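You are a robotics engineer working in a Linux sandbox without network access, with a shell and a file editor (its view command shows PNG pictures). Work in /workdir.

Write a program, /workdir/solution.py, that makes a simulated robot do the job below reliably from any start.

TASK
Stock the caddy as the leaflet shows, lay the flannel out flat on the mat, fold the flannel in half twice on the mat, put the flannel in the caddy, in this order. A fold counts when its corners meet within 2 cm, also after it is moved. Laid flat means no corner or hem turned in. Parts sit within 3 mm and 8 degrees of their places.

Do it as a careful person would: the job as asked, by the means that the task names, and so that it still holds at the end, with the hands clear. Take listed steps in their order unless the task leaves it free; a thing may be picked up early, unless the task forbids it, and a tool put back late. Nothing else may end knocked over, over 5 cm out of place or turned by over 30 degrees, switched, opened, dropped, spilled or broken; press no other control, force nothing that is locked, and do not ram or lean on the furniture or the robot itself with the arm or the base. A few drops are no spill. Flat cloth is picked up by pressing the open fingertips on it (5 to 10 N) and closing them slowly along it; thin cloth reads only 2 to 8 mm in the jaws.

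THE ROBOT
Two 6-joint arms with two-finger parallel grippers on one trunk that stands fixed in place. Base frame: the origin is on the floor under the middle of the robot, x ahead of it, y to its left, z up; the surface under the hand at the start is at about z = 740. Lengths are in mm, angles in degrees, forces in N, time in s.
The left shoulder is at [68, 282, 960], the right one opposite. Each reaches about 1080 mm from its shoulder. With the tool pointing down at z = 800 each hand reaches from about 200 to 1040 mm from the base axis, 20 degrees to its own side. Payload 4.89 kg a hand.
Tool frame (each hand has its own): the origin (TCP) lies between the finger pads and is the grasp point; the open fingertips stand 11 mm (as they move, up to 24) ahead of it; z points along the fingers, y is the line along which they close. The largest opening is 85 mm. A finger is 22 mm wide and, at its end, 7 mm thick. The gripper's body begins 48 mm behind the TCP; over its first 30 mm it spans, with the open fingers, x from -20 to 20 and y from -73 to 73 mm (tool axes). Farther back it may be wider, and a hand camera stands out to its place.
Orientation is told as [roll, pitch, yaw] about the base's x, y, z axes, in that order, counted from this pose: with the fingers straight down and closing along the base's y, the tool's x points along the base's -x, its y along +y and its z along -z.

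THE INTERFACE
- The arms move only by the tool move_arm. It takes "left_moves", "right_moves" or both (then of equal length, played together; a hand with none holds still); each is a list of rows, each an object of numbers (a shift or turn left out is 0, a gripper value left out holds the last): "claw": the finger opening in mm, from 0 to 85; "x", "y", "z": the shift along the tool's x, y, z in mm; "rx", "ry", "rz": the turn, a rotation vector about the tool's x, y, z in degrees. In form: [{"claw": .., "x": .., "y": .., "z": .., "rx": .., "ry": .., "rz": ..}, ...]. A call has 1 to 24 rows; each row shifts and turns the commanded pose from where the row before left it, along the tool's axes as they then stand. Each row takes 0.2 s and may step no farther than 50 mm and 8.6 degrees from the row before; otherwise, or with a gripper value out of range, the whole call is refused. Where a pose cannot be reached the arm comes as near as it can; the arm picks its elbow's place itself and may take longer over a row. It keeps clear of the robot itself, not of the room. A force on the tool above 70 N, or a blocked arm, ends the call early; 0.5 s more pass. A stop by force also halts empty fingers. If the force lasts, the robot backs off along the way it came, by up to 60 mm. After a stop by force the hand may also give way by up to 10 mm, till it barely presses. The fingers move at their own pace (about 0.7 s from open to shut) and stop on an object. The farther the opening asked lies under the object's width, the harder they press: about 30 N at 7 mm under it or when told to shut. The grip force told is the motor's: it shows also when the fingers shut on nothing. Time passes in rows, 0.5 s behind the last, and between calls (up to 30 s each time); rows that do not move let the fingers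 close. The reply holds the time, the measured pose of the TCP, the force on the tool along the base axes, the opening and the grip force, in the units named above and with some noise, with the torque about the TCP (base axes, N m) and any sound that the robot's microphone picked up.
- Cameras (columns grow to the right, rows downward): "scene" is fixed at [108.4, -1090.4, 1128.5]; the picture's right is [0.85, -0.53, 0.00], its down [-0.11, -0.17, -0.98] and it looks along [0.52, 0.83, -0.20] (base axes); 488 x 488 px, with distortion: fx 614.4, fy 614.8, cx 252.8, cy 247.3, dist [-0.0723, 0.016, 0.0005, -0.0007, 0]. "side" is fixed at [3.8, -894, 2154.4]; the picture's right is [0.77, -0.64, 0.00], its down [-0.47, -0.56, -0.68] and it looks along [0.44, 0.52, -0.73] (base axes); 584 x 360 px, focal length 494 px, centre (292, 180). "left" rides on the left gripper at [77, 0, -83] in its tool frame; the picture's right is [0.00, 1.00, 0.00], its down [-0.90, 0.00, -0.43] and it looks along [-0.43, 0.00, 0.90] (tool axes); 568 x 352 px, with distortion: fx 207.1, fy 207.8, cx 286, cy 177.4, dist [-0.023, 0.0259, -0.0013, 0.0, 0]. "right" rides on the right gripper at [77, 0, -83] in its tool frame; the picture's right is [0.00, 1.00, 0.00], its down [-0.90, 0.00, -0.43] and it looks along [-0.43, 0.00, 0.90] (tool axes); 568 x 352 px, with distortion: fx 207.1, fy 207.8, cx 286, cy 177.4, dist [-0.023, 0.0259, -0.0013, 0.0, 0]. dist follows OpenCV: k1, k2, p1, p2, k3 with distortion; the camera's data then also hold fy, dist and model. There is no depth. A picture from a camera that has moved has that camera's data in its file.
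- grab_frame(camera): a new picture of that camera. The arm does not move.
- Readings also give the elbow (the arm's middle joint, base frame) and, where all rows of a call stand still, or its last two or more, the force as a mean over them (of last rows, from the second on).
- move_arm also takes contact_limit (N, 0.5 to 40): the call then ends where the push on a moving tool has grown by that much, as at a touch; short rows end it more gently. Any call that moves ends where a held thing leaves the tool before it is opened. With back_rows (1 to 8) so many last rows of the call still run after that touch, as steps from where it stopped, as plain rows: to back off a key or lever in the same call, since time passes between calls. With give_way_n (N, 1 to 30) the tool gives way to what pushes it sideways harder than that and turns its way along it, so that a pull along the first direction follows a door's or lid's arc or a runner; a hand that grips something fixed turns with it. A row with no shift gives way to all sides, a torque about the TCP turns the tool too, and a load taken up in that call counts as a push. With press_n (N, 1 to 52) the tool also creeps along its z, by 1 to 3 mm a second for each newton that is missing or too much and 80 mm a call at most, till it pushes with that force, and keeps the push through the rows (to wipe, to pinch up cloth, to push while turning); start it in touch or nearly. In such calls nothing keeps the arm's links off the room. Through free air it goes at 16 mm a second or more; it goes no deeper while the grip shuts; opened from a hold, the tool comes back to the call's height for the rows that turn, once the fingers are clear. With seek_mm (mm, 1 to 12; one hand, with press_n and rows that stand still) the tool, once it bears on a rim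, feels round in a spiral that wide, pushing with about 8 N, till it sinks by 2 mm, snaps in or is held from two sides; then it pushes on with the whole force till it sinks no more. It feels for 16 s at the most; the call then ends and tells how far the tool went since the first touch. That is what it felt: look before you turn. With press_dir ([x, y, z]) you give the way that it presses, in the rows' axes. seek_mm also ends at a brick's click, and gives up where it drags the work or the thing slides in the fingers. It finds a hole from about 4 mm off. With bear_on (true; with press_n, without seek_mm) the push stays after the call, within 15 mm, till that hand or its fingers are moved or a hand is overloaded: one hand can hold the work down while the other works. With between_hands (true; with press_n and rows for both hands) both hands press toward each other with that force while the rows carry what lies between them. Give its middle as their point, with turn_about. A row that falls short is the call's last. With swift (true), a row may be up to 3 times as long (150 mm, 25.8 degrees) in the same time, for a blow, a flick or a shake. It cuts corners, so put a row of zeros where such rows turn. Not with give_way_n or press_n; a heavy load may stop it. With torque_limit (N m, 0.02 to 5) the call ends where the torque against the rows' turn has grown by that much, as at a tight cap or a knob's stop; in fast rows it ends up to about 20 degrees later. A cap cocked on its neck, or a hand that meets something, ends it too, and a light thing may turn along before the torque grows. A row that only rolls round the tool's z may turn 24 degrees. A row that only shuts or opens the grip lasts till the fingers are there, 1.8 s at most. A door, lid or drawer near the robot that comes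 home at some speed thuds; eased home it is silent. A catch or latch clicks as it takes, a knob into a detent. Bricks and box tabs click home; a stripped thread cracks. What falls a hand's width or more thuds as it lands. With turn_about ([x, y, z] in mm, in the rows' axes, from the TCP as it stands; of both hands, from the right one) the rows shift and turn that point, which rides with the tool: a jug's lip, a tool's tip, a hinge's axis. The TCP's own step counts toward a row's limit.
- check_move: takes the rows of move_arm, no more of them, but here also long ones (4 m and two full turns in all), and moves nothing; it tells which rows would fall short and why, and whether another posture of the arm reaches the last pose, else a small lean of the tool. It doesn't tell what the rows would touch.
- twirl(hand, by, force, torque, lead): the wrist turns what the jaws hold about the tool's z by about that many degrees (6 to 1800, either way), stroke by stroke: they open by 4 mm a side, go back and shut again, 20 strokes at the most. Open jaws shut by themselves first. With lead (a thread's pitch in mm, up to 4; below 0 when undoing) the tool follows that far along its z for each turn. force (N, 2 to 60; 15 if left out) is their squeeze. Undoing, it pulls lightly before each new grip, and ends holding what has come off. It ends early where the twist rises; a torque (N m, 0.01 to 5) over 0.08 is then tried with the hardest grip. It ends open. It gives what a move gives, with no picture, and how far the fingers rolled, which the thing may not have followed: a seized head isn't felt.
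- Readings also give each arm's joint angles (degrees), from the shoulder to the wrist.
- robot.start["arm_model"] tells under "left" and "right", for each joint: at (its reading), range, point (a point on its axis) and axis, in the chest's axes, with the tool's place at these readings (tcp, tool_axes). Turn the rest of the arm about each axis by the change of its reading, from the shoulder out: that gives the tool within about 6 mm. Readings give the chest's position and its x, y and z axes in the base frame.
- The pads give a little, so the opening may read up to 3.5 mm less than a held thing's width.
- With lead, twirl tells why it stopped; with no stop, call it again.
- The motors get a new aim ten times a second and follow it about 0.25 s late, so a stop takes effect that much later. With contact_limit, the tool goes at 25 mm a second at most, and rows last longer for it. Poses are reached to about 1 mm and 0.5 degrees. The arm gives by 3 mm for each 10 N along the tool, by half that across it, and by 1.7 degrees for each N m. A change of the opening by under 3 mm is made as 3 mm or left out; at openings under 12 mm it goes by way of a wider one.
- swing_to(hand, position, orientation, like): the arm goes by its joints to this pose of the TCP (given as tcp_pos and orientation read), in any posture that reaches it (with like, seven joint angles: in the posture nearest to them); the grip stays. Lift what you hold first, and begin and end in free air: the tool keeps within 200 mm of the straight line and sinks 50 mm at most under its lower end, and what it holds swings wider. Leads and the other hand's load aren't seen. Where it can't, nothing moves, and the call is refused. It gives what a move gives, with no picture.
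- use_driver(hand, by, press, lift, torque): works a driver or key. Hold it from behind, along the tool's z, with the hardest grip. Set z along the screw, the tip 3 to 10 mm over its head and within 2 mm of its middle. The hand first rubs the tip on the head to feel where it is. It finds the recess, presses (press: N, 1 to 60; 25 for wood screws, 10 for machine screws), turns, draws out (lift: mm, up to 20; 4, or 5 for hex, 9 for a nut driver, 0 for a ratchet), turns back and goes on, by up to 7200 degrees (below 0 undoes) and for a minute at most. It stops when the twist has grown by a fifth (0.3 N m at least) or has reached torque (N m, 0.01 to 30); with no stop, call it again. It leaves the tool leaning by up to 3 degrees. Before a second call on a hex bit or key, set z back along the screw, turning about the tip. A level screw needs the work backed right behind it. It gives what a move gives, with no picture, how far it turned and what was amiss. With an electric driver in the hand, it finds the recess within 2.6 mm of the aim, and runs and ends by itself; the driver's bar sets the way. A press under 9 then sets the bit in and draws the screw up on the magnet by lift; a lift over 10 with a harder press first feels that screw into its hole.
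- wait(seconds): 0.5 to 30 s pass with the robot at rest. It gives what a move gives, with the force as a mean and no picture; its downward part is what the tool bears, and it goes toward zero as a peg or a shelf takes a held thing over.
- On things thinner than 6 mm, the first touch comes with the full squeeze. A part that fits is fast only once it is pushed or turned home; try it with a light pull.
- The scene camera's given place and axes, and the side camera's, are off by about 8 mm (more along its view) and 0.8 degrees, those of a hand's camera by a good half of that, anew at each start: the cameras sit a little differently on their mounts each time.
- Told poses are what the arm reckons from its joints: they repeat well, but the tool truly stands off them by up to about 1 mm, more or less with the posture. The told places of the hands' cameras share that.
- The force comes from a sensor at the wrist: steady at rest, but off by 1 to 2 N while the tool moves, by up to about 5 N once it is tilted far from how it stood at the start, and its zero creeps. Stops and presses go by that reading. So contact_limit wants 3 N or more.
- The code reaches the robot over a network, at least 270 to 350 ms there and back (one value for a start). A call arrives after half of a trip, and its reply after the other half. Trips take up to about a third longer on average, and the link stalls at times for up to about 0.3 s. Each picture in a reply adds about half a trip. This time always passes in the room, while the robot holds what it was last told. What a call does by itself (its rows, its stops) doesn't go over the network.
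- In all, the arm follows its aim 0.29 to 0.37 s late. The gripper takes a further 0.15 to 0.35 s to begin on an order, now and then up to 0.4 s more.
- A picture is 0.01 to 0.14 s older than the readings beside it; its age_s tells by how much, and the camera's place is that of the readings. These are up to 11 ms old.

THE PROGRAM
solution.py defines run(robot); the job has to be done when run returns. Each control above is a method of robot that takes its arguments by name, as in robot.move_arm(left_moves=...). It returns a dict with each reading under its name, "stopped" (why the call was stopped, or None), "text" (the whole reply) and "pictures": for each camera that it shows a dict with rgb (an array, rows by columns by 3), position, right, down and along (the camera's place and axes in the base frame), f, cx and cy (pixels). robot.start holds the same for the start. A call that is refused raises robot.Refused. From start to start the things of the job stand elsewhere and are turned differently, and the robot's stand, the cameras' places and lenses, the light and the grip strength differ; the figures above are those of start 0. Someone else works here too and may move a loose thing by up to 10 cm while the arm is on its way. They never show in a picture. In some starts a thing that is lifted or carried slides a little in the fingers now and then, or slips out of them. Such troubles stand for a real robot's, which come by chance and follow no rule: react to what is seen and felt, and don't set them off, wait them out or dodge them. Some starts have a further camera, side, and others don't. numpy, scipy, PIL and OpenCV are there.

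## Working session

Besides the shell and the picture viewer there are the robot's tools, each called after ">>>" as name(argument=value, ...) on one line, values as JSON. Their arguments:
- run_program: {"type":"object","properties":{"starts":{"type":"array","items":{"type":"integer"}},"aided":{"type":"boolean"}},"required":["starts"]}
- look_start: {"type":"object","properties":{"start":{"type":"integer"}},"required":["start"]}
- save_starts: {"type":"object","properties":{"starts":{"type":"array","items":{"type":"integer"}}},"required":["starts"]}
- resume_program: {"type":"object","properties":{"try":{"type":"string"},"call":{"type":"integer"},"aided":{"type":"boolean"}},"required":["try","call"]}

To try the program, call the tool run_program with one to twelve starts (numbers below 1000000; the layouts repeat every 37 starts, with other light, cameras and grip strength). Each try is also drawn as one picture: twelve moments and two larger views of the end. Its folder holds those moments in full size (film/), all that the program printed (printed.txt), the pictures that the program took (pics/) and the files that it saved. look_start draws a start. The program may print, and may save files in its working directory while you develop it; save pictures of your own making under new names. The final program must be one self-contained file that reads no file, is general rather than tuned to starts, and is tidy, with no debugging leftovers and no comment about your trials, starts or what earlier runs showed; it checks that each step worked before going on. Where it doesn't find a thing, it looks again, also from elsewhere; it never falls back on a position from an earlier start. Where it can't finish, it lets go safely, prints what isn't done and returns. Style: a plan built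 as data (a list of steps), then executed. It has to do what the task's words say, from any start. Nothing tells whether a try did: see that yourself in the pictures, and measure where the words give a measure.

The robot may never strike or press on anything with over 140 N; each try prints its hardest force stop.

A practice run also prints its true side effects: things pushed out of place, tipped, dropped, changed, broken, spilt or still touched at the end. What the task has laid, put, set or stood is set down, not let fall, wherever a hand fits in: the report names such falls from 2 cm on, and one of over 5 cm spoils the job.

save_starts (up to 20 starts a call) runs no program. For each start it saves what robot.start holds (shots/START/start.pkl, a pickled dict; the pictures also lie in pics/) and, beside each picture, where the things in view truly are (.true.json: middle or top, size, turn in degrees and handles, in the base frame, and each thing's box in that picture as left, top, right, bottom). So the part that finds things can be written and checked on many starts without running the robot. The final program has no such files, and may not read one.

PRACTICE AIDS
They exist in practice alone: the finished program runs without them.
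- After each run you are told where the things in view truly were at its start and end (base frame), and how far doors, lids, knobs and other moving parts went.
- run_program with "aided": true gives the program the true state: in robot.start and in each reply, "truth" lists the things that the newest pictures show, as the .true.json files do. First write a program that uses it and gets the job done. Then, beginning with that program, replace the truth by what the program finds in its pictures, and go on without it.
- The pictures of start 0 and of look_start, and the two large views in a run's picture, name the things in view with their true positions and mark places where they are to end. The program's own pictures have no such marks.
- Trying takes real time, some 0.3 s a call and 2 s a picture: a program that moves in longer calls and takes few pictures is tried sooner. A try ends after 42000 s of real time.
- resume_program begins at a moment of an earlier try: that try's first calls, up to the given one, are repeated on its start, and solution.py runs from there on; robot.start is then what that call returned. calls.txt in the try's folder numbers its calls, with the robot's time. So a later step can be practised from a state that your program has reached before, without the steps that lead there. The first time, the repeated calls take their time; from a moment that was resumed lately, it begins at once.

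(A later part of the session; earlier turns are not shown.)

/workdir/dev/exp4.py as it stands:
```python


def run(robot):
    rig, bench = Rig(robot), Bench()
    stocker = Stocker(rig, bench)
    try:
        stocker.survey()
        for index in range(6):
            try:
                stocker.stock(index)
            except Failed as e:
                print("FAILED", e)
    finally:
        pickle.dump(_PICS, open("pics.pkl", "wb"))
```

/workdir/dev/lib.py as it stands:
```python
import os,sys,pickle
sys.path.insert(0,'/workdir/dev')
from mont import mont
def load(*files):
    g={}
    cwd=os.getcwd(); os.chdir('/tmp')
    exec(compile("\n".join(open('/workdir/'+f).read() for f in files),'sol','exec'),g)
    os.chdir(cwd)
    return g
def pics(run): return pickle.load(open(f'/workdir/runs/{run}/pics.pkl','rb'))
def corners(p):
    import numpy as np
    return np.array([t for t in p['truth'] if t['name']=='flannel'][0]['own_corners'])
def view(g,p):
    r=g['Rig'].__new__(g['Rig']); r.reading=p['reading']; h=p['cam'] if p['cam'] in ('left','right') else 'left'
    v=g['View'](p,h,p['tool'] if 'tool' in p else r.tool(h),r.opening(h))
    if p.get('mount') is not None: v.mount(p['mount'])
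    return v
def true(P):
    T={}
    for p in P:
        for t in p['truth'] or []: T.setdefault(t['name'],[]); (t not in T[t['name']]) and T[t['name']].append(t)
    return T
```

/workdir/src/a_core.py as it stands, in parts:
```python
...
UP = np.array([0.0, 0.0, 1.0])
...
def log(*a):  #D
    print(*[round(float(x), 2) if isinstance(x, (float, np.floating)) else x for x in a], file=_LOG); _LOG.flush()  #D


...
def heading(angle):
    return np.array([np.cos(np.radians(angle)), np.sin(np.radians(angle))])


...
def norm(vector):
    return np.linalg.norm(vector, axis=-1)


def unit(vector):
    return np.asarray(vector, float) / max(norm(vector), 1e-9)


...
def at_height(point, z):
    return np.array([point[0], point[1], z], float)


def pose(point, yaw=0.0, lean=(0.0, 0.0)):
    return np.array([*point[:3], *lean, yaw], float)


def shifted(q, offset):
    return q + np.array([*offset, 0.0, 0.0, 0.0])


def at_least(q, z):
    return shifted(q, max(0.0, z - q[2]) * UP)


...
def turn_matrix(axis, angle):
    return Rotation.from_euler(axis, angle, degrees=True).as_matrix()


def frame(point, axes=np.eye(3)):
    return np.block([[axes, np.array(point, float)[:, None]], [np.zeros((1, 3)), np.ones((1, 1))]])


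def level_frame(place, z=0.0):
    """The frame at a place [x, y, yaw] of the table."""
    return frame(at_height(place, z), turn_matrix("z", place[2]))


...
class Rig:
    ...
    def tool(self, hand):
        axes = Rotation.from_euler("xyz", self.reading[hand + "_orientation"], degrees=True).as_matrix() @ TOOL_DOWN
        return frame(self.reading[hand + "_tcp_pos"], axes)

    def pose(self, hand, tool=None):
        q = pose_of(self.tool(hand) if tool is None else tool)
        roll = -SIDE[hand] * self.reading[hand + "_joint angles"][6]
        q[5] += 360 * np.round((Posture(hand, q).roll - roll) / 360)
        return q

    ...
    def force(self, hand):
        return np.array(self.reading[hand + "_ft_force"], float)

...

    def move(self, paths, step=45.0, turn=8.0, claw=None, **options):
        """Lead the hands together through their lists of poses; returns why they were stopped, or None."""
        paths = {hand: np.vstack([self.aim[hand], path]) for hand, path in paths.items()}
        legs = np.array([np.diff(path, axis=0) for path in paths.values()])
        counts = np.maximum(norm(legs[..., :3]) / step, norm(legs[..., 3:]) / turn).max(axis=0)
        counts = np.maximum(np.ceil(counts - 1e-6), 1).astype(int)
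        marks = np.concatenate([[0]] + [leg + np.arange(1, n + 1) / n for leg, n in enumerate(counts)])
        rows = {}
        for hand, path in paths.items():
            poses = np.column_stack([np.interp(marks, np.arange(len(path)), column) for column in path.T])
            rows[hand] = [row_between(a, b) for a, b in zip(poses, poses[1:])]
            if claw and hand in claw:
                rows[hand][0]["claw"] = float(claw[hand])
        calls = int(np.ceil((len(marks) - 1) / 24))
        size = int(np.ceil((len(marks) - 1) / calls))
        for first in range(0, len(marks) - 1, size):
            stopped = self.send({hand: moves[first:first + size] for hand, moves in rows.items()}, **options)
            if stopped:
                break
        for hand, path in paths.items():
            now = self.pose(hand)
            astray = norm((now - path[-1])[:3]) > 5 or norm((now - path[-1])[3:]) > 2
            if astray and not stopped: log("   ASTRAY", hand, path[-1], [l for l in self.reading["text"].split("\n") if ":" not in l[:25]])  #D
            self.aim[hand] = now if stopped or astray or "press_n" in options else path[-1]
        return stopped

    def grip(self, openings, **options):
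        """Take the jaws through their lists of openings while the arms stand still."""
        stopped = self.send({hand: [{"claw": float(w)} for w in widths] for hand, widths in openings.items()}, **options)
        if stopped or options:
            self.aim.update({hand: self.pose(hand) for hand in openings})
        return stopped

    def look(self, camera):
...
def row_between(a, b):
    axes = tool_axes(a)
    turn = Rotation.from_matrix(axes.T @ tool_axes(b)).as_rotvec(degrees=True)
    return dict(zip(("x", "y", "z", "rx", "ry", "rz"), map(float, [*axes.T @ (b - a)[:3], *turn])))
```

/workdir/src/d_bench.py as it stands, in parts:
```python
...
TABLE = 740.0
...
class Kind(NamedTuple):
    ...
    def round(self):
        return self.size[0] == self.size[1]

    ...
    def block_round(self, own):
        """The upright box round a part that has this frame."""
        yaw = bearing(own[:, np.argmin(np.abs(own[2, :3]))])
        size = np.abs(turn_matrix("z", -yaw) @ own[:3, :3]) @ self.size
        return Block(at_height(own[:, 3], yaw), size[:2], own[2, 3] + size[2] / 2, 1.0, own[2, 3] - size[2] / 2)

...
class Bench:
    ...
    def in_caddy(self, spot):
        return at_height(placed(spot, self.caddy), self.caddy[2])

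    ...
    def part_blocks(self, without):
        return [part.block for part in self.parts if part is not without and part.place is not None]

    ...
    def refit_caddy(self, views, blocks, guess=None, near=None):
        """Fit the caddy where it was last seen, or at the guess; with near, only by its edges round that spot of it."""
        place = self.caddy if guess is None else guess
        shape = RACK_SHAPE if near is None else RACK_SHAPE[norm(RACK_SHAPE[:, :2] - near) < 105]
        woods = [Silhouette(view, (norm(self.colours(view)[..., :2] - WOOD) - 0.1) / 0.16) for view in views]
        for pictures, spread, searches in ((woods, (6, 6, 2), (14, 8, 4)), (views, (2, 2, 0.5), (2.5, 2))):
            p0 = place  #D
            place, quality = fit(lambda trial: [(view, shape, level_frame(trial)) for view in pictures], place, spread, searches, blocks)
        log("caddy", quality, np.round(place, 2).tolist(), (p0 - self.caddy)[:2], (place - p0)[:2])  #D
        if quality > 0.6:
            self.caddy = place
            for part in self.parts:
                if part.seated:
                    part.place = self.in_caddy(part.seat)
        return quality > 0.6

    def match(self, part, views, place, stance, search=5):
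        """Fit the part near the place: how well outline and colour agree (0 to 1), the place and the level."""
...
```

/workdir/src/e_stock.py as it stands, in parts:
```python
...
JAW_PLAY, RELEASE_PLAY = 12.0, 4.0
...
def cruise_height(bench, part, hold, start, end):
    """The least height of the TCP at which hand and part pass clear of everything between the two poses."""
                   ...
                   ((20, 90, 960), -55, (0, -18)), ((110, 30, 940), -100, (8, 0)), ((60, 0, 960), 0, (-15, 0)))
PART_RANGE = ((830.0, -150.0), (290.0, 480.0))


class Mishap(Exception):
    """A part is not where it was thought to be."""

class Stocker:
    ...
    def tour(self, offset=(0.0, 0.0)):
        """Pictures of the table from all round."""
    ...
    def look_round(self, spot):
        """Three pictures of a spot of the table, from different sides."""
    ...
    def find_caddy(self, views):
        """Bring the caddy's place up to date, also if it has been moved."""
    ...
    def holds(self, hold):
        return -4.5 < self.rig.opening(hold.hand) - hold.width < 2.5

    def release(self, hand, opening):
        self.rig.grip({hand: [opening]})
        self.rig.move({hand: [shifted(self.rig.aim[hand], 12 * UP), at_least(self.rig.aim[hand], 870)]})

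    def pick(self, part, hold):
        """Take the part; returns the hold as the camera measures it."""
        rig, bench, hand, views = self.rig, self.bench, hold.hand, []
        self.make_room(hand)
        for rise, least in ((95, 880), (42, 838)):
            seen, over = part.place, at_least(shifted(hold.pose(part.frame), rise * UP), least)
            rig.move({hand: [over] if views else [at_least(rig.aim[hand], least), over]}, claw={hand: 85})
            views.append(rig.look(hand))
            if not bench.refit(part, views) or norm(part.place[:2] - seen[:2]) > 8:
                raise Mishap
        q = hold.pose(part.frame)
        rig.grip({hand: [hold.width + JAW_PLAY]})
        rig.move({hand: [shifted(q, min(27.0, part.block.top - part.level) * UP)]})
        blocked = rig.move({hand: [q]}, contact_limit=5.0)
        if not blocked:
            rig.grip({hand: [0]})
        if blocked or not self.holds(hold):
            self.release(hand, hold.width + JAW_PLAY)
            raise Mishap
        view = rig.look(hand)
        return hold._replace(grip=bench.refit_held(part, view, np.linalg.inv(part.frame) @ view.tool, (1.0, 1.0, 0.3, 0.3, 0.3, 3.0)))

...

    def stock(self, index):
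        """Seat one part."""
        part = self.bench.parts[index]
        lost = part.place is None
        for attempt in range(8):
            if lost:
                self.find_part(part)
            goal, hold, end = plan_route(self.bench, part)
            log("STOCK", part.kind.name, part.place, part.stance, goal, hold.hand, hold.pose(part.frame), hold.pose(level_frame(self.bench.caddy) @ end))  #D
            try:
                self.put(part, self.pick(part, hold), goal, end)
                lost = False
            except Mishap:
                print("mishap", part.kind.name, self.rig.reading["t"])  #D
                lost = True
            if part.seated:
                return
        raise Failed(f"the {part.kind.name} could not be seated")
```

```bash
cd /workdir && python - <<'E'
p='/workdir/src/e_stock.py'; s=open(p).read()
old=s[s.index("        view = rig.look(hand)\n        return hold._replace"):s.index('    def stock(self, index)')]
new='''        miss = np.linalg.inv(part.frame @ hold.grip) @ rig.tool(hand)
        rig.look(hand)  #D
        log("   miss", miss[:3, 3].round(2).tolist(), np.degrees(miss[0, 2]))  #D
        return hold._replace(grip=hold.grip @ frame(miss[:3, 3] * [1, 0, 1], turn_matrix("y", np.degrees(miss[0, 2]))))

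    def carry(self, part, hold, path, **options):
        """Move the held part, and make sure that it is still there."""
        self.rig.move({hold.hand: path}, **options)
        if not self.holds(hold):
            part.place = self.rig.aim[hold.hand][:3].copy()
            self.release(hold.hand, hold.width + JAW_PLAY)
            raise Mishap

    def put_back(self, part, hold):
        """Set the held part down where it came from."""
        home = hold.pose(part.frame)
        height = home[2] + SAFE_FOOT - part.level
        self.carry(part, hold, [at_least(self.rig.aim[hold.hand], height), at_least(home, height), shifted(home, 15 * UP)])
        self.carry(part, hold, [shifted(home, -3 * UP)], contact_limit=4.0)
        self.release(hold.hand, hold.width + JAW_PLAY)

    def put(self, part, hold, goal, end):
        """Carry the held part to the goal, where its frame in the caddy's is to be end, and set it down."""
        rig, bench, hand = self.rig, self.bench, hold.hand

        def aim(rise, ahead=0.0, aside=0.0):
            q = hold.pose(level_frame(bench.caddy) @ end)
            return shifted(q, at_height(ahead * heading(q[5]) + aside * heading(q[5] + 90), rise))

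        def sees_caddy(near=None):
            view = rig.look(hand)
            blocks = bench.part_blocks(part) + [part.kind.block_round(view.tool @ np.linalg.inv(hold.grip))]
            return bench.refit_caddy([view], blocks, near=near)

        def short():
            return rig.pose(hand)[2] - aim(0)[2]

        entry = goal.rim - goal.level + 9
        height = cruise_height(bench, part, hold, rig.aim[hand], aim(entry))
        self.carry(part, hold, [at_least(rig.aim[hand], height), at_least(aim(0), height)], step=40)
        if not sees_caddy():
            log("CADDY LOST")  #D
            self.put_back(part, hold)
            self.find_caddy(self.tour())
            raise Mishap
        self.carry(part, hold, [at_least(aim(0), height), aim(entry)], step=30)
        for count, offset in enumerate(PECKS):
            if count % 5 == 0:
                sees_caddy(goal.spot)
            over = aim(max(entry, short()), *offset)
            self.carry(part, hold, [over, aim(-3, *offset)], contact_limit=4.0)
            log("SHORT", short(), offset, rig.force(hand), rig.reading[hand + "_wrist_torque"])  #D
            if 2 < short() < 17:
                self.carry(part, hold, [aim(-3, *offset)], contact_limit=8.0)
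                log("SHORT+", short())  #D
            if short() < 10:
                break
            self.carry(part, hold, [shifted(rig.aim[hand], 5 * UP)])
        else:
            self.put_back(part, hold)
            raise Mishap
        rig.look(hand)  #D
        self.release(hand, hold.width + RELEASE_PLAY)
        part.place, part.level, part.stance, part.seated = goal.place(bench), goal.level, goal.stance, goal.spot == part.seat
        rig.grip({hand: [85]})
        if not self.rests(part, [rig.look(hand)]) and not self.rests(part, self.look_round(part.place)):
            log("NOT SEEN")  #D
            raise Mishap

    def rests(self, part, views):
        """Whether the pictures show the part where it was set down."""
        bench = self.bench
        bench.refit_caddy(views, bench.part_blocks(None))
        quality, place, _ = bench.match(part, views, part.place, part.stance)
        log("check", quality, (place - part.place)[:2])  #D
        return quality > 0.55 and norm((place - part.place)[:2]) < (3 if part.seated else 8)

'''
s=s.replace(old,new)
s=s.replace('''PART_RANGE = ((830.0, -150.0), (290.0, 480.0))
''','''PART_RANGE = ((830.0, -150.0), (290.0, 480.0))
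SAFE_FOOT = TABLE + 85
PECKS = ((0, 0), (1.8, 0), (-1.8, 0), (0, 1.5), (0, -1.5), (0, 0), (3.6, 0), (-3.6, 0), (1.8, 1.5), (-1.8, -1.5),
         (1.8, -1.5), (-1.8, 1.5), (5.4, 0), (-5.4, 0))
''')
open(p,'w').write(s)
p='/workdir/src/a_core.py'; s=open(p).read()
s=s.replace('''        counts = np.maximum(norm(legs[..., :3]) / step, norm(legs[..., 3:]) / turn).max(axis=0)
''','''        turn /= 1 + max(norm(path[:, 3:5]).max() for path in paths.values()) / 200
        counts = np.maximum(norm(legs[..., :3]) / step, norm(legs[..., 3:]) / turn).max(axis=0)
''').replace("step=45.0, turn=8.0,","step=45.0, turn=8.4,")
open(p,'w').write(s)
p='/workdir/src/d_bench.py'; s=open(p).read()
s=s.replace('''            p0 = place  #D
''','''            p0, q0 = place, locals().get("quality")  #D
''').replace('log("caddy", quality, np.round(place, 2).tolist(), (p0','log("caddy", q0, quality, np.round(place, 2).tolist(), (p0').replace('''        if quality > 0.6:
            self.caddy = place''','''        if quality > 0.5:
            self.caddy = place''').replace('''                    part.place = self.in_caddy(part.seat)
        return quality > 0.6''','''                    part.place = self.in_caddy(part.seat)
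        return quality > 0.5''')
open(p,'w').write(s)
E
cd dev; cat > /tmp/q.py <<'E'
import sys; sys.path.insert(0,'/workdir/dev')
from lib import *
g=load('src/a_core.py'); globals().update(g)
rng=np.random.default_rng(0); worst=0
for k in range(6000):
    t=rng.uniform(0,85); a=pose((0,0,0),rng.uniform(-180,180),t*heading(rng.uniform(0,360)))
    d=unit(rng.normal(size=3))*8.4/(1+t/200); b=a.copy(); b[3:]+=d
    r=row_between(a,b); worst=max(worst,norm([r['rx'],r['ry'],r['rz']]))
print(worst)
E
python /tmp/q.py; python t10.py 014_start0 014_start15 012_start20; cd ..; dev/build.sh src/a_core.py src/b_fit.py src/d_bench.py src/e_stock.py dev/exp4.py
```

```text
8.39779308764656
014_start0 0.92 [763.3 -39.6   0. ] 3 | red 0 c0.50 n4 q0.96/0.90 e0.9 0 | gre 0 c0.52 n4 q0.95/0.78 e0.7 1 | whi 0 c0.43 n4 q0.89/0.80 e0.7 1 | fel 0 c0.61 n1 q0.97/0.78 e0.9  | fel 0 c0.59 n1 q0.96/0.81 e0.4  | pol 0 c0.72 n1 q0.84/0.80 e0.8 -1  7
014_start15 0.91 [812.8  60.5  -0.2] 3 | red 0 c0.62 n4 q0.95/0.90 e1.5 2 | gre 0 c0.48 n4 q0.85/0.80 e2.6 0 | whi 0 c0.38 n8 q0.82/0.79 e1.9 2 | fel 0 c0.65 n1 q0.97/0.82 e1.1  | fel 0 c0.62 n1 q0.97/0.76 e1.9  | pol 0 c0.76 n1 q0.86/0.89 e0.7 -2  8
012_start20 0.88 [ 762.2 -139.1   -0.2] 3 | red 0 c0.60 n4 q0.99/0.94 e1.7 -1 | gre 0 c0.49 n4 q0.93/0.78 e2.1 0 | whi 0 c0.45 n4 q0.94/0.87 e2.0 0 | fel 0 c0.56 n1 q0.97/0.84 e2.2  | fel 0 c0.46 n1 q0.96/0.65 e1.4  | pol 0 c0.63 n1 q0.86/0.94 e2.7 -1  8
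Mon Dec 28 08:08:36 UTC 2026
```

>>> run_program(starts=[0,1,2,6,8,13,14,15,18,22,24,25], aided=true)

```text
start 0: the program ran to its end; ended at 267 s after 164 calls; force stops 0; side effects: none; picture: runs/015_start0/film.png
truly, at the start (base frame, mm): red compound stick middle [948.0, -148.0, 771.0], turned -65.0 degrees; green compound stick middle [664.0, -268.0, 771.0], turned -72.0 degrees; white compound stick middle [961.0, -320.0, 771.0], turned -30.0 degrees; felt drum middle [656.0, -342.0, 754.0], turned 177.0 degrees; felt drum middle [773.0, -389.0, 754.0], turned -153.0 degrees; polish pot middle [752.0, -249.0, 764.0], turned 49.0 degrees; flannel middle [728.0, 316.0, 763.0], its own corners [[791.0, 393.0, 751.0], [718.0, 330.0, 743.0], [642.0, 215.0, 743.0], [773.0, 291.0, 744.0]], 18% lying open; mat top [783.0, 305.0, 742.0], turned -90.0 degrees; caddy top [731.0, -40.0, 746.0], turned -90.0 degrees; polishing caddy middle [763.0, -40.0, 764.0], turned -90.0 degrees
truly, at the end (base frame, mm): red compound stick middle [881.0, 54.0, 779.0], turned -90.0 degrees; green compound stick middle [880.0, 17.0, 779.0], turned -90.0 degrees; white compound stick middle [881.0, -18.0, 779.0], turned -90.0 degrees; felt drum middle [880.0, -55.0, 782.0], turned -111.0 degrees; felt drum middle [880.0, -88.0, 782.0], turned -82.0 degrees; polish pot middle [880.0, -130.0, 772.0], turned -88.0 degrees; flannel middle [728.0, 316.0, 763.0], its own corners [[791.0, 393.0, 751.0], [718.0, 330.0, 743.0], [642.0, 215.0, 743.0], [773.0, 291.0, 744.0]], 18% lying open; mat top [783.0, 305.0, 742.0], turned -90.0 degrees; caddy top [730.0, -40.0, 746.0], turned -90.0 degrees; polishing caddy middle [762.0, -40.0, 764.0], turned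 -90.0 degrees; caddy leaflet middle [1114.0, -112.0, 873.0], turned -93.0 degrees
mishap white stick 125.7

start 1: the program ran to its end; ended at 502 s after 311 calls; force stops 0; side effects: none; picture: runs/015_start1/film.png
truly, at the start (base frame, mm): red compound stick middle [997.0, -211.0, 771.0], turned 40.0 degrees; green compound stick middle [843.0, -218.0, 771.0], turned 55.0 degrees; white compound stick middle [751.0, -326.0, 771.0], turned 105.0 degrees; felt drum middle [999.0, -302.0, 754.0], turned 20.0 degrees; felt drum middle [736.0, -191.0, 754.0], turned 3.0 degrees; polish pot middle [859.0, -400.0, 764.0], turned 156.0 degrees; flannel middle [847.0, 331.0, 765.0], its own corners [[851.0, 435.0, 763.0], [825.0, 343.0, 743.0], [818.0, 210.0, 743.0], [904.0, 341.0, 743.0]], 18% lying open; mat top [833.0, 305.0, 742.0], turned -90.0 degrees; caddy top [781.0, -40.0, 746.0], turned -90.0 degrees
truly, at the end (base frame, mm): red compound stick middle [930.0, 53.0, 779.0], turned 90.0 degrees; green compound stick middle [930.0, 18.0, 779.0], turned 90.0 degrees; white compound stick middle [930.0, -19.0, 779.0], turned 89.0 degrees; felt drum middle [930.0, -88.0, 782.0], turned 89.0 degrees; felt drum middle [930.0, -55.0, 782.0], turned 31.0 degrees; polish pot middle [930.0, -130.0, 772.0], turned -90.0 degrees; flannel middle [847.0, 331.0, 765.0], its own corners [[851.0, 435.0, 763.0], [825.0, 343.0, 743.0], [818.0, 210.0, 743.0], [904.0, 341.0, 743.0]], 18% lying open; mat top [833.0, 305.0, 742.0], turned -90.0 degrees; caddy top [780.0, -40.0, 746.0], turned -90.0 degrees; polishing caddy middle [812.0, -40.0, 764.0], turned -90.0 degrees; caddy leaflet middle [1171.0, -107.0, 873.0], turned -98.0 degrees
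mishap felt drum 209.4
mishap felt drum 293.2
mishap felt drum 377.3

start 2: the program ran to its end; ended at 323 s after 202 calls; force stops 0; side effects: none; picture: runs/015_start2/film.png
truly, at the start (base frame, mm): red compound stick middle [1005.0, -307.0, 771.0], turned -59.0 degrees; green compound stick middle [734.0, -372.0, 771.0], turned 17.0 degrees; white compound stick middle [723.0, -256.0, 771.0], turned 129.0 degrees; felt drum middle [756.0, -195.0, 754.0], turned 131.0 degrees; felt drum middle [864.0, -253.0, 754.0], turned -73.0 degrees; polish pot middle [860.0, -198.0, 764.0], turned 66.0 degrees; flannel middle [741.0, 347.0, 764.0], its own corners [[810.0, 418.0, 760.0], [731.0, 365.0, 743.0], [647.0, 274.0, 743.0], [788.0, 316.0, 743.0]], 18% lying open; mat top [783.0, 305.0, 742.0], turned -90.0 degrees; caddy top [731.0, -40.0, 746.0], turned -90.0 degrees
truly, at the end (base frame, mm): red compound stick middle [881.0, 54.0, 779.0], turned -90.0 degrees; green compound stick middle [881.0, 18.0, 779.0], turned 89.0 degrees; white compound stick middle [881.0, -18.0, 779.0], turned 90.0 degrees; felt drum middle [880.0, -54.0, 782.0], turned 161.0 degrees; felt drum middle [881.0, -88.0, 782.0], turned 40.0 degrees; polish pot middle [881.0, -129.0, 772.0], turned -89.0 degrees; flannel middle [741.0, 347.0, 764.0], its own corners [[810.0, 418.0, 760.0], [731.0, 365.0, 743.0], [647.0, 274.0, 743.0], [788.0, 316.0, 743.0]], 18% lying open; mat top [783.0, 305.0, 742.0], turned -90.0 degrees; caddy top [731.0, -40.0, 746.0], turned -90.0 degrees; polishing caddy middle [763.0, -40.0, 764.0], turned -90.0 degrees; caddy leaflet middle [1132.0, -23.0, 873.0], turned -87.0 degrees
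mishap felt drum 237.3

start 6: the program ran to its end; ended at 878 s after 531 calls; force stops 0; side effects: none; picture: runs/015_start6/film.png
truly, at the start (base frame, mm): red compound stick middle [867.0, -217.0, 771.0], turned -71.0 degrees; green compound stick middle [675.0, -168.0, 771.0], turned -54.0 degrees; white compound stick middle [928.0, -167.0, 771.0], turned 116.0 degrees; felt drum middle [931.0, -240.0, 754.0], turned 169.0 degrees; felt drum middle [990.0, -59.0, 754.0], turned 0.0 degrees; polish pot middle [747.0, -213.0, 764.0], turned 51.0 degrees; flannel middle [797.0, 307.0, 764.0], its own corners [[807.0, 415.0, 753.0], [780.0, 316.0, 743.0], [777.0, 184.0, 743.0], [844.0, 325.0, 744.0]], 18% lying open; mat top [783.0, 355.0, 742.0], turned -90.0 degrees; caddy top [731.0, 10.0, 746.0], turned -90.0 degrees
truly, at the end (base frame, mm): red compound stick middle [881.0, 99.0, 779.0], turned -91.0 degrees; green compound stick middle [880.0, 63.0, 779.0], turned 89.0 degrees; white compound stick middle [880.0, 27.0, 779.0], turned -91.0 degrees; felt drum middle [878.0, -43.0, 782.0], turned -122.0 degrees; felt drum middle [879.0, -9.0, 782.0], turned 79.0 degrees; polish pot middle [877.0, -86.0, 772.0], turned -89.0 degrees; flannel middle [797.0, 307.0, 764.0], its own corners [[807.0, 415.0, 753.0], [780.0, 316.0, 743.0], [777.0, 184.0, 743.0], [844.0, 325.0, 744.0]], 18% lying open; mat top [783.0, 355.0, 742.0], turned -90.0 degrees; caddy top [729.0, 7.0, 746.0], turned -91.0 degrees; polishing caddy middle [761.0, 7.0, 764.0], turned -91.0 degrees; caddy leaflet middle [1135.0, 40.0, 873.0], turned -93.0 degrees
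mishap felt drum 227.5
mishap felt drum 314.4
mishap felt drum 400.7
mishap felt drum 487.4
mishap felt drum 573.8
mishap felt drum 660.6
mishap felt drum 747.1

start 8: the program ran to its end; ended at 347 s after 205 calls; force stops 0; side effects: none; picture: runs/015_start8/film.png
truly, at the start (base frame, mm): red compound stick middle [827.0, -92.0, 771.0], turned -80.0 degrees; green compound stick middle [737.0, -181.0, 771.0], turned -111.0 degrees; white compound stick middle [885.0, -123.0, 771.0], turned 94.0 degrees; felt drum middle [794.0, -160.0, 754.0], turned 139.0 degrees; felt drum middle [881.0, -254.0, 754.0], turned 50.0 degrees; polish pot middle [786.0, -233.0, 764.0], turned -90.0 degrees; flannel middle [879.0, 391.0, 764.0], its own corners [[884.0, 495.0, 754.0], [864.0, 398.0, 743.0], [881.0, 261.0, 743.0], [936.0, 411.0, 743.0]], 18% lying open; mat top [833.0, 405.0, 742.0], turned -90.0 degrees; caddy top [781.0, 60.0, 746.0], turned -90.0 degrees; polishing caddy middle [813.0, 60.0, 764.0], turned -90.0 degrees
truly, at the end (base frame, mm): red compound stick middle [932.0, 155.0, 779.0], turned -90.0 degrees; green compound stick middle [931.0, 118.0, 779.0], turned -91.0 degrees; white compound stick middle [931.0, 83.0, 779.0], turned 90.0 degrees; felt drum middle [931.0, 47.0, 782.0], turned 62.0 degrees; felt drum middle [931.0, 13.0, 782.0], turned 119.0 degrees; polish pot middle [931.0, -28.0, 772.0], turned -92.0 degrees; flannel middle [879.0, 391.0, 764.0], its own corners [[884.0, 495.0, 754.0], [864.0, 398.0, 743.0], [881.0, 261.0, 743.0], [936.0, 411.0, 743.0]], 18% lying open; mat top [833.0, 405.0, 742.0], turned -90.0 degrees; caddy top [781.0, 61.0, 746.0], turned -90.0 degrees; polishing caddy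 middle [813.0, 61.0, 764.0], turned -90.0 degrees; caddy leaflet middle [1186.0, 94.0, 873.0], turned -87.0 degrees
mishap felt drum 218.8
mishap polish pot 306.6

start 13: the program ran to its end; ended at 324 s after 194 calls; force stops 0; side effects: none; picture: runs/015_start13/film.png
truly, at the start (base frame, mm): red compound stick middle [728.0, -344.0, 771.0], turned 120.0 degrees; green compound stick middle [821.0, -240.0, 771.0], turned -169.0 degrees; white compound stick middle [813.0, -306.0, 771.0], turned -45.0 degrees; felt drum middle [750.0, -292.0, 754.0], turned -152.0 degrees; felt drum middle [724.0, -241.0, 754.0], turned 147.0 degrees; polish pot middle [895.0, -310.0, 764.0], turned 167.0 degrees; flannel middle [843.0, 294.0, 766.0], its own corners [[904.0, 370.0, 755.0], [834.0, 307.0, 743.0], [782.0, 199.0, 743.0], [887.0, 265.0, 743.0]], 17% lying open; mat top [833.0, 255.0, 742.0], turned -90.0 degrees; caddy top [781.0, -90.0, 746.0], turned -90.0 degrees; polishing caddy middle [813.0, -90.0, 764.0], turned -90.0 degrees
truly, at the end (base frame, mm): red compound stick middle [931.0, 5.0, 779.0], turned 90.0 degrees; green compound stick middle [931.0, -31.0, 779.0], turned -90.0 degrees; white compound stick middle [930.0, -67.0, 779.0], turned 90.0 degrees; felt drum middle [930.0, -138.0, 782.0], turned -79.0 degrees; felt drum middle [930.0, -103.0, 782.0], turned 167.0 degrees; polish pot middle [929.0, -180.0, 772.0], turned -88.0 degrees; flannel middle [843.0, 294.0, 766.0], its own corners [[904.0, 370.0, 755.0], [834.0, 307.0, 743.0], [782.0, 199.0, 743.0], [887.0, 265.0, 743.0]], 17% lying open; mat top [833.0, 255.0, 742.0], turned -90.0 degrees; caddy top [780.0, -90.0, 746.0], turned -90.0 degrees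; polishing caddy middle [812.0, -90.0, 764.0], turned -90.0 degrees; caddy leaflet middle [1151.0, -27.0, 873.0], turned -91.0 degrees
mishap felt drum 244.9

start 14: the program ran to its end; ended at 882 s after 508 calls; force stops 0; side effects: none; picture: runs/015_start14/film.png
truly, at the start (base frame, mm): red compound stick middle [765.0, -190.0, 771.0], turned 119.0 degrees; green compound stick middle [936.0, -215.0, 771.0], turned 173.0 degrees; white compound stick middle [850.0, -142.0, 771.0], turned -179.0 degrees; felt drum middle [709.0, -111.0, 754.0], turned -52.0 degrees; felt drum middle [964.0, 49.0, 754.0], turned -66.0 degrees; polish pot middle [636.0, -166.0, 764.0], turned -57.0 degrees; flannel middle [760.0, 459.0, 763.0], its own corners [[814.0, 535.0, 763.0], [750.0, 480.0, 743.0], [666.0, 360.0, 743.0], [806.0, 437.0, 743.0]], 19% lying open; mat top [783.0, 405.0, 742.0], turned -90.0 degrees; caddy top [731.0, 60.0, 746.0], turned -90.0 degrees; polishing caddy middle [763.0, 60.0, 764.0], turned -90.0 degrees
truly, at the end (base frame, mm): red compound stick middle [878.0, 156.0, 779.0], turned 90.0 degrees; green compound stick middle [878.0, 120.0, 779.0], turned -90.0 degrees; white compound stick middle [878.0, 84.0, 779.0], turned 90.0 degrees; felt drum middle [877.0, 49.0, 782.0], turned 55.0 degrees; felt drum middle [877.0, 15.0, 782.0], turned -165.0 degrees; polish pot middle [877.0, -28.0, 772.0], turned -89.0 degrees; flannel middle [760.0, 459.0, 763.0], its own corners [[814.0, 535.0, 763.0], [750.0, 480.0, 743.0], [666.0, 360.0, 743.0], [806.0, 437.0, 743.0]], 19% lying open; caddy top [727.0, 62.0, 746.0], turned -90.0 degrees; polishing caddy middle [759.0, 63.0, 764.0], turned -90.0 degrees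; caddy leaflet middle [1124.0, 10.0, 873.0], turned -97.0 degrees
mishap green stick 160.0
mishap felt drum 263.4
mishap felt drum 358.7
mishap felt drum 453.2
mishap felt drum 549.8
mishap felt drum 644.2
mishap felt drum 740.4

start 15: the program ran to its end; ended at 509 s after 304 calls; force stops 0; side effects: none; picture: runs/015_start15/film.png
truly, at the start (base frame, mm): red compound stick middle [814.0, -165.0, 771.0], turned 153.0 degrees; green compound stick middle [1021.0, -131.0, 771.0], turned -4.0 degrees; white compound stick middle [1009.0, -59.0, 771.0], turned 36.0 degrees; felt drum middle [827.0, -92.0, 754.0], turned -61.0 degrees; felt drum middle [858.0, -247.0, 754.0], turned 47.0 degrees; polish pot middle [734.0, -122.0, 764.0], turned 22.0 degrees; flannel middle [831.0, 416.0, 765.0], its own corners [[840.0, 521.0, 755.0], [807.0, 426.0, 743.0], [813.0, 313.0, 743.0], [891.0, 420.0, 746.0]], 17% lying open; mat top [833.0, 405.0, 742.0], turned -90.0 degrees; caddy top [781.0, 60.0, 746.0], turned -90.0 degrees; polishing caddy middle [813.0, 60.0, 764.0], turned -90.0 degrees
truly, at the end (base frame, mm): red compound stick middle [929.0, 153.0, 779.0], turned 89.0 degrees; green compound stick middle [929.0, 116.0, 779.0], turned -91.0 degrees; white compound stick middle [929.0, 81.0, 779.0], turned -91.0 degrees; felt drum middle [928.0, 10.0, 782.0], turned -49.0 degrees; felt drum middle [928.0, 44.0, 782.0], turned 115.0 degrees; polish pot middle [928.0, -32.0, 772.0], turned -88.0 degrees; flannel middle [831.0, 416.0, 765.0], its own corners [[840.0, 521.0, 755.0], [807.0, 426.0, 743.0], [813.0, 313.0, 743.0], [891.0, 420.0, 746.0]], 17% lying open; caddy top [779.0, 59.0, 746.0], turned -91.0 degrees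; polishing caddy middle [811.0, 59.0, 764.0], turned -91.0 degrees; caddy leaflet middle [1170.0, 32.0, 873.0], turned -86.0 degrees
mishap felt drum 304.1
mishap felt drum 416.5

start 18: the program ran to its end; ended at 234 s after 149 calls; force stops 0; side effects: none; picture: runs/015_start18/film.png
truly, at the start (base frame, mm): red compound stick middle [763.0, -241.0, 771.0], turned -103.0 degrees; green compound stick middle [708.0, -303.0, 771.0], turned 13.0 degrees; white compound stick middle [628.0, -296.0, 771.0], turned -71.0 degrees; felt drum middle [993.0, -384.0, 754.0], turned 86.0 degrees; felt drum middle [848.0, -303.0, 754.0], turned -101.0 degrees; polish pot middle [972.0, -188.0, 764.0], turned 96.0 degrees; flannel middle [813.0, 308.0, 763.0], its own corners [[884.0, 381.0, 751.0], [803.0, 327.0, 743.0], [726.0, 231.0, 743.0], [853.0, 276.0, 743.0]], 18% lying open; mat top [783.0, 255.0, 742.0], turned -90.0 degrees; caddy top [731.0, -90.0, 746.0], turned -90.0 degrees; polishing caddy middle [763.0, -90.0, 764.0], turned -90.0 degrees
truly, at the end (base frame, mm): red compound stick middle [881.0, 4.0, 779.0], turned -90.0 degrees; green compound stick middle [881.0, -32.0, 779.0], turned 90.0 degrees; white compound stick middle [881.0, -68.0, 779.0], turned 90.0 degrees; felt drum middle [880.0, -138.0, 782.0], turned 157.0 degrees; felt drum middle [881.0, -104.0, 782.0], turned -32.0 degrees; polish pot middle [881.0, -180.0, 772.0], turned -164.0 degrees; flannel middle [813.0, 308.0, 763.0], its own corners [[884.0, 381.0, 751.0], [803.0, 327.0, 743.0], [726.0, 231.0, 743.0], [853.0, 276.0, 743.0]], 18% lying open; mat top [783.0, 255.0, 742.0], turned -90.0 degrees; caddy top [731.0, -90.0, 746.0], turned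 -90.0 degrees; polishing caddy middle [763.0, -90.0, 764.0], turned -90.0 degrees; caddy leaflet middle [1124.0, -130.0, 873.0], turned -89.0 degrees

start 22: the program ran to its end; ended at 342 s after 212 calls; force stops 0; side effects: none; picture: runs/015_start22/film.png
truly, at the start (base frame, mm): red compound stick middle [874.0, -180.0, 771.0], turned -31.0 degrees; green compound stick middle [812.0, -205.0, 771.0], turned 54.0 degrees; white compound stick middle [932.0, -219.0, 771.0], turned 63.0 degrees; felt drum middle [717.0, -195.0, 754.0], turned 131.0 degrees; felt drum middle [781.0, -280.0, 754.0], turned 156.0 degrees; polish pot middle [929.0, -160.0, 764.0], turned -155.0 degrees; flannel middle [753.0, 362.0, 762.0], its own corners [[818.0, 441.0, 753.0], [743.0, 384.0, 743.0], [687.0, 276.0, 743.0], [784.0, 315.0, 743.0]], 18% lying open; mat top [783.0, 355.0, 742.0], turned -90.0 degrees; caddy top [731.0, 10.0, 746.0], turned -90.0 degrees
truly, at the end (base frame, mm): red compound stick middle [882.0, 103.0, 779.0], turned -90.0 degrees; green compound stick middle [882.0, 68.0, 779.0], turned 90.0 degrees; white compound stick middle [882.0, 32.0, 779.0], turned 90.0 degrees; felt drum middle [881.0, -5.0, 782.0], turned -159.0 degrees; felt drum middle [882.0, -38.0, 782.0], turned -134.0 degrees; polish pot middle [882.0, -80.0, 772.0], turned -92.0 degrees; flannel middle [753.0, 362.0, 762.0], its own corners [[818.0, 441.0, 753.0], [743.0, 384.0, 743.0], [687.0, 276.0, 743.0], [784.0, 315.0, 743.0]], 18% lying open; mat top [783.0, 355.0, 742.0], turned -90.0 degrees; caddy top [732.0, 10.0, 746.0], turned -90.0 degrees; polishing caddy middle [764.0, 10.0, 764.0], turned -90.0 degrees; caddy leaflet middle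 [1095.0, -61.0, 873.0], turned -92.0 degrees
mishap felt drum 243.8

start 24: the program ran to its end; ended at 571 s after 336 calls; force stops 0; side effects: none; picture: runs/015_start24/film.png
truly, at the start (base frame, mm): red compound stick middle [857.0, -243.0, 771.0], turned 178.0 degrees; green compound stick middle [985.0, -216.0, 771.0], turned -163.0 degrees; white compound stick middle [995.0, -71.0, 771.0], turned 4.0 degrees; felt drum middle [766.0, -332.0, 754.0], turned -168.0 degrees; felt drum middle [796.0, -154.0, 754.0], turned -103.0 degrees; polish pot middle [683.0, -181.0, 764.0], turned 125.0 degrees; flannel middle [881.0, 305.0, 766.0], its own corners [[908.0, 401.0, 755.0], [866.0, 321.0, 743.0], [844.0, 182.0, 743.0], [934.0, 304.0, 743.0]], 18% lying open; mat top [833.0, 355.0, 742.0], turned -90.0 degrees; caddy top [781.0, 10.0, 746.0], turned -90.0 degrees; polishing caddy middle [813.0, 10.0, 764.0], turned -90.0 degrees
truly, at the end (base frame, mm): red compound stick middle [931.0, 103.0, 779.0], turned 90.0 degrees; green compound stick middle [931.0, 68.0, 779.0], turned -90.0 degrees; white compound stick middle [988.0, -8.0, 750.0], turned 178.0 degrees; felt drum middle [929.0, -38.0, 782.0], turned -78.0 degrees; felt drum middle [930.0, -4.0, 782.0], turned -64.0 degrees; polish pot middle [930.0, -79.0, 772.0], turned -93.0 degrees; flannel middle [881.0, 305.0, 766.0], its own corners [[908.0, 401.0, 755.0], [866.0, 321.0, 743.0], [844.0, 182.0, 743.0], [934.0, 304.0, 743.0]], 18% lying open; mat top [833.0, 355.0, 742.0], turned -90.0 degrees; caddy top [780.0, 10.0, 746.0], turned -90.0 degrees; polishing caddy middle [812.0, 10.0, 764.0], turned -90.0 degrees; caddy leaflet middle [1137.0, 13.0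, 873.0], turned -95.0 degrees
mishap white stick 199.9
FAILED the white stick was not found
mishap felt drum 360.7
mishap felt drum 447.5
mishap felt drum 478.0

start 25: the program ran to its end; ended at 850 s after 567 calls; force stops 0; side effects: none; picture: runs/015_start25/film.png
truly, at the start (base frame, mm): red compound stick middle [668.0, -259.0, 771.0], turned -123.0 degrees; green compound stick middle [859.0, -324.0, 771.0], turned -167.0 degrees; white compound stick middle [740.0, -301.0, 771.0], turned -25.0 degrees; felt drum middle [926.0, -251.0, 754.0], turned -18.0 degrees; felt drum middle [732.0, -361.0, 754.0], turned -75.0 degrees; polish pot middle [832.0, -381.0, 764.0], turned -79.0 degrees; flannel middle [837.0, 276.0, 767.0], its own corners [[888.0, 368.0, 754.0], [822.0, 297.0, 743.0], [773.0, 191.0, 745.0], [878.0, 258.0, 743.0]], 17% lying open; mat top [833.0, 255.0, 742.0], turned -90.0 degrees; caddy top [781.0, -90.0, 746.0], turned -90.0 degrees; polishing caddy middle [813.0, -90.0, 764.0], turned -90.0 degrees
truly, at the end (base frame, mm): red compound stick middle [928.0, 3.0, 779.0], turned -91.0 degrees; green compound stick middle [928.0, -34.0, 779.0], turned -91.0 degrees; white compound stick middle [928.0, -69.0, 779.0], turned 89.0 degrees; felt drum middle [926.0, -140.0, 782.0], turned 23.0 degrees; felt drum middle [926.0, -106.0, 782.0], turned -3.0 degrees; polish pot middle [926.0, -182.0, 772.0], turned -88.0 degrees; flannel middle [837.0, 276.0, 767.0], its own corners [[888.0, 368.0, 754.0], [822.0, 297.0, 743.0], [773.0, 191.0, 745.0], [878.0, 258.0, 743.0]], 17% lying open; mat top [833.0, 255.0, 742.0], turned -90.0 degrees; caddy top [777.0, -90.0, 746.0], turned -91.0 degrees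; polishing caddy middle [809.0, -90.0, 764.0], turned -91.0 degrees; caddy leaflet middle [1122.0, -178.0, 873.0], turned -94.0 degrees
mishap felt drum 201.4
mishap felt drum 280.6
mishap felt drum 359.7
mishap felt drum 439.2
mishap felt drum 519.7
mishap felt drum 630.7
mishap felt drum 709.2
mishap felt drum 787.6
```

```bash
cd /workdir; for s in 0 1 2 6 8 13 14 15 18 22 24 25; do echo -n "$s: "; grep -E "^STOCK|^SHORT|LOST|NOT|left the" runs/015_start$s/log.txt | awk '/^STOCK/{printf "| %s ", substr($2,1,3)} /^SHORT /{printf "%d ", $2} /^SHORT\+/{printf "+%d ", $2} /LOST|NOT/{printf "%s ", $0} /left the/{printf "SLIP "} END{print ""}' | sed -E 's/( (19|20|21)){6,}/ 20x/g' | cut -c1-330; done; grep -A45 "STOCK felt" runs/015_start25/log.txt | head -46 | cut -c1-200
```

```text
0: | red 0 | gre 0 | whi SLIP | whi 0 | fel -2 | fel 17 19 19 0 | pol 0 
1: | red 0 | gre 0 | whi 0 | fel 19 19 18 18 18 18 20 20 20 18 20 19 19 20 | fel 18 20 18 19 18 18 20 20 19 18 19 20 19 20 | fel 18 20 19 18 17 18 20 20 20 18 19 18 20 20 | fel 19 20 0 | fel 17 20 19 18 17 0 | pol 0 
2: | red 0 | gre 2 +2 | whi 0 | fel 0 | fel 18 19 18 17 18 18 19 19 19 19 19 18 19 19 | fel 18 20 17 19 19 0 | pol 0 
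6: | red 0 | gre 0 | whi 0 | fel 18 20 19 19 19 18 20x | fel 19 19 18 18 18 18 19 19 19 18 19 19 19 19 | fel 17 20 18 19 18 18 19 20 20 19 19 17 20 20 | fel 18 20 18 18 19 18 20 20 20 19 20 18 20 20 | fel 18 19 18 18 19 18 20 20 20 18 20 18 19 20 | fel 17 20 18 18 18 17 19 20 19 18 19 19 19 20 | fel 18 20 18 19 17 17 20 20 20 19 19
8: | red 0 | gre 0 | whi 0 | fel 18 19 18 19 17 17 19 20 18 18 18 19 19 19 | fel 0 | fel 0 | pol | pol 0 
13: | red 0 | gre 0 | whi 0 | fel 0 | fel 17 19 18 20 18 17 19 19 19 17 19 19 19 19 | fel 17 19 0 | pol 0 
14: | red 0 | gre 19 19 20 18 20x 18 19 19 | gre 21 23 2 +2 | whi 0 | fel | fel 18 20 17 20x 18 19 19 | fel 18 20 18 19 19 17 20 20 20 19 19 18 19 19 | fel 18 19 18 19 18 18 20 19 19 18 19 18 20 19 | fel 18 20 18 19 18 18 19 20 19 19 19 18 19 19 | fel 18 20 18 19 17 17 20 20 19 18 20 18 19 19 | fel 15 +14 17 16 +15 15 +-2 | fel 17 1
15: | red 19 20 0 | gre 0 | gre 0 | whi 0 | whi 0 | fel 17 18 18 19 18 18 19 19 20 18 18 20 19 20 | fel 0 | fel 17 20 18 20 18 18 20 20 20 18 18 20 20 20 | fel 0 | pol 17 18 17 0 
18: | red 0 | gre 0 | whi 0 | fel 18 20 18 19 0 | fel 18 19 0 | pol 0 
22: | red 0 | gre 18 19 18 18 18 0 | whi 18 19 19 19 18 0 | fel 18 18 19 18 18 18 20x | fel 0 | fel 0 | pol 0 
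24: | red 0 | gre 0 | gre 0 | whi SLIP | fel 0 | fel 18 19 18 19 19 18 20x | fel 18 17 19 18 19 17 20 20 19 19 17 18 19 19 | fel SLIP | fel 18 18 19 19 16 +0 | pol 0 
25: | red 0 | gre 0 | whi 18 0 | fel 18 20 17 18 18 18 20 20 19 18 19 20 19 19 | fel 18 20 18 19 18 18 20 20 19 18 19 20 20 19 | fel 18 20 18 20 18 18 20 19 19 17 19 19 20 19 | fel 19 20 18 18 18 17 20 20 19 18 19 18 20 20 | fel 18 20 18 19 19 18 20x | fel 19 19 0 | fel 18 20 18 18 18 18 20 20 20 19 18 19 19 20 | fel 17 19 17 19 18 
STOCK felt drum [ 731. -360.    0.] 0 Goal(spot=(118.0, -14.0), level=767.7, stance=0, rim=788.0) right [ 726.1 -360.   771.9   16.     0.     0. ] [ 928.2 -107.8  799.6    5.6   15.    69.6]
   t 135.7 w 8 n 15   R [ 724.  -359.   878.9   16.1    0.2   -0.4] F[ 1.  -1.   0.2] o85.2 g0.1
   pic 35 right [[888, 368, 754], [822, 297, 743], [773, 191, 745], [878, 258, 743]] 814.0 0.17
   match felt drum 0 0.98 0.76 [731.4, -359.7, 0.0]
   t 137.2 w 2 n 1   R [ 725.7 -359.9  838.5   16.     0.1   -0.2] F[ 1.4 -1.6  0.3] o85.2 g0.0
   pic 36 right [[888, 368, 754], [822, 297, 743], [773, 191, 745], [878, 258, 743]] 814.0 0.17
   match felt drum 0 0.99 0.72 [731.4, -359.7, 0.0]
   t 139.6 w 3 n 1   R [ 725.6 -359.9  838.4   16.     0.1   -0.3] F[ 1.7 -1.9  0.9] o37.6 g0.1
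   t 140.6 w 2 n 1   R [ 726.  -359.8  799.3   16.    -0.2    0.4] F[ 1.7 -1.1  0.4] o37.6 g0.0
   t 142.6 w 3 n 1 {'contact_limit': 5.0}  R [ 726.  -359.7  771.4   16.    -0.2    0.4] F[ 0.7 -0.9  0.4] o37.6 g0.0
   t 144.1 w 3 n 1   R [ 726.  -359.7  771.4   16.    -0.2    0.4] F[ 0.6 -1.1  0.3] o24.8 g36.7
   pic 37 right [[888, 368, 754], [822, 297, 743], [773, 191, 745], [878, 258, 743]] 814.0 0.17
   miss [0.57, -0.05, 0.34] -0.0
   t 148.0 w 9 n 12   R [ 929.3 -109.1  842.4    5.4   15.4   69.6] F[ 1.8  0.7 -1.3] o24.8 g36.8
   pic 38 right [[888, 368, 754], [822, 297, 743], [773, 191, 745], [878, 258, 743]] 814.0 0.17
caddy 0.51 0.89 [812.18, -87.69, -0.5] [0.1 2. ] [ 0.1 -1.3]
   t 149.7 w 3 n 2   R [ 927.6 -107.5  829.     5.8   14.7   69.7] F[ 1.6  0.3 -0.6] o24.8 g37.3
   pic 39 right [[888, 368, 754], [822, 297, 743], [773, 191, 745], [878, 258, 743]] 814.0 0.17
caddy 0.5 0.73 [811.79, -88.18, -0.16] [-0.7 -1.3] [0.3 0.8]
   t 152.0 w 5 n 2 {'contact_limit': 4.0} stopped in row 2 (right hand): the force on the tool changed by as much as was asked; the commanded pose now lies on the row's line, as far along as t R [ 927
SHORT 18.6 (0, 0) [ 2.1 -0.2  0.2] [-0.11, 0.16, 0.08]
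   t 153.1 w 4 n 1   R [ 927.6 -108.   823.3    5.4   15.4   69.5] F[ 1.7  0.1 -0.7] o24.8 g37.4
   t 155.0 w 4 n 2 {'contact_limit': 4.0} stopped in row 2 (right hand): the force on the tool changed by as much as was asked; the commanded pose now lies on the row's line, as far along as t R [ 928
SHORT 20.2 (1.8, 0) [1.9 0.9 0.1] [-0.12, 0.2, 0.08]
   t 156.1 w 3 n 1   R [ 928.2 -105.8  824.4    5.6   14.8   70.2] F[ 1.4  1.1 -1. ] o24.8 g36.6
   t 158.0 w 5 n 2 {'contact_limit': 4.0} stopped in row 2 (right hand): the force on the tool changed by as much as was asked; the commanded pose now lies on the row's line, as far along as t R [ 927
SHORT 17.9 (-1.8, 0) [ 1.4  0.8 -0.8] [-0.07, 0.16, 0.05]
   t 159.1 w 3 n 1   R [ 927.7 -108.7  822.7    5.6   15.4   69.5] F[ 1.6  1.1 -1.4] o24.8 g36.5
   t 161.0 w 5 n 2 {'contact_limit': 4.0} stopped in row 2 (right hand): the force on the tool changed by as much as was asked; the commanded pose now lies on the row's line, as far along as t R [ 926
SHORT 18.9 (0, 1.5) [ 2.1  0.9 -0.5] [-0.14, 0.05, 0.04]
   t 162.1 w 4 n 1   R [ 926.6 -107.4  823.5    5.4   14.9   70. ] F[ 1.3  0.7 -0.9] o24.8 g36.5
   t 164.1 w 6 n 2 {'contact_limit': 4.0} stopped in row 2 (right hand): the force on the tool changed by as much as was asked; the commanded pose now lies on the row's line, as far along as t R [ 929
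SHORT 18.3 (0, -1.5) [ 0.2  0.6 -0.2] [-0.09, 0.12, 0.06]
   t 165.1 w 2 n 1   R [ 929.  -108.2  822.1    5.4   14.9   70. ] F[ 0.9  0.9 -1. ] o24.8 g37.2
   pic 40 right [[888, 368, 754], [822, 297, 743], [773, 191, 745], [878, 258, 743]] 814.0 0.17
caddy 0.48 0.78 [811.47, -88.09, -0.14] [-1.  -0.7] [0.7 0.8]
   t 167.5 w 5 n 2 {'contact_limit': 4.0} stopped in row 2 (right hand): the force on the tool changed by as much as was asked; the commanded pose now lies on the row's line, as far along as t R [ 927
SHORT 18.2 (0, 0) [ 2.2 -0.1 -1.1] [-0.05, 0.12, 0.07]
   t 168.6 w 3 n 1   R [ 927.5 -107.7  822.9    5.6   14.9   69.5] F[ 1.7  1.  -1. ] o24.8 g37.2
   t 170.5 w 5 n 2 {'contact_limit': 4.0} stopped in row 2 (right hand): the force on the tool changed by as much as was asked; the commanded pose now lies on the row's line, as far along as t R [ 928
SHORT 20.0 (3.6, 0) [0.7 0.8 0.2] [-0.1, 0.15, 0.05]
   t 171.6 w 4 n 1   R [ 928.2 -104.   824.     5.3   15.    70. ] F[ 1.4  0.3 -1.3] o24.8 g37.1
   t 173.6 w 4 n 2 {'contact_limit': 4.0} stopped in row 2 (right hand): the force on the tool changed by as much as was asked; the commanded pose now lies on the row's line, as far along as t R [ 926
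SHORT 20.2 (-3.6, 0) [2.2 0.8 0.2] [-0.12, 0.25, 0.1]
   t 174.7 w 3 n 1   R [ 926.6 -110.8  824.2    5.4   14.9   70. ] F[ 1.1  0.5 -1.2] o24.8 g36.9
   t 176.5 w 4 n 2 {'contact_limit': 4.0} stopped in row 2 (right hand): the force on the tool changed by as much as was asked; the commanded pose now lies on the row's line, as far along as t R [ 926
```

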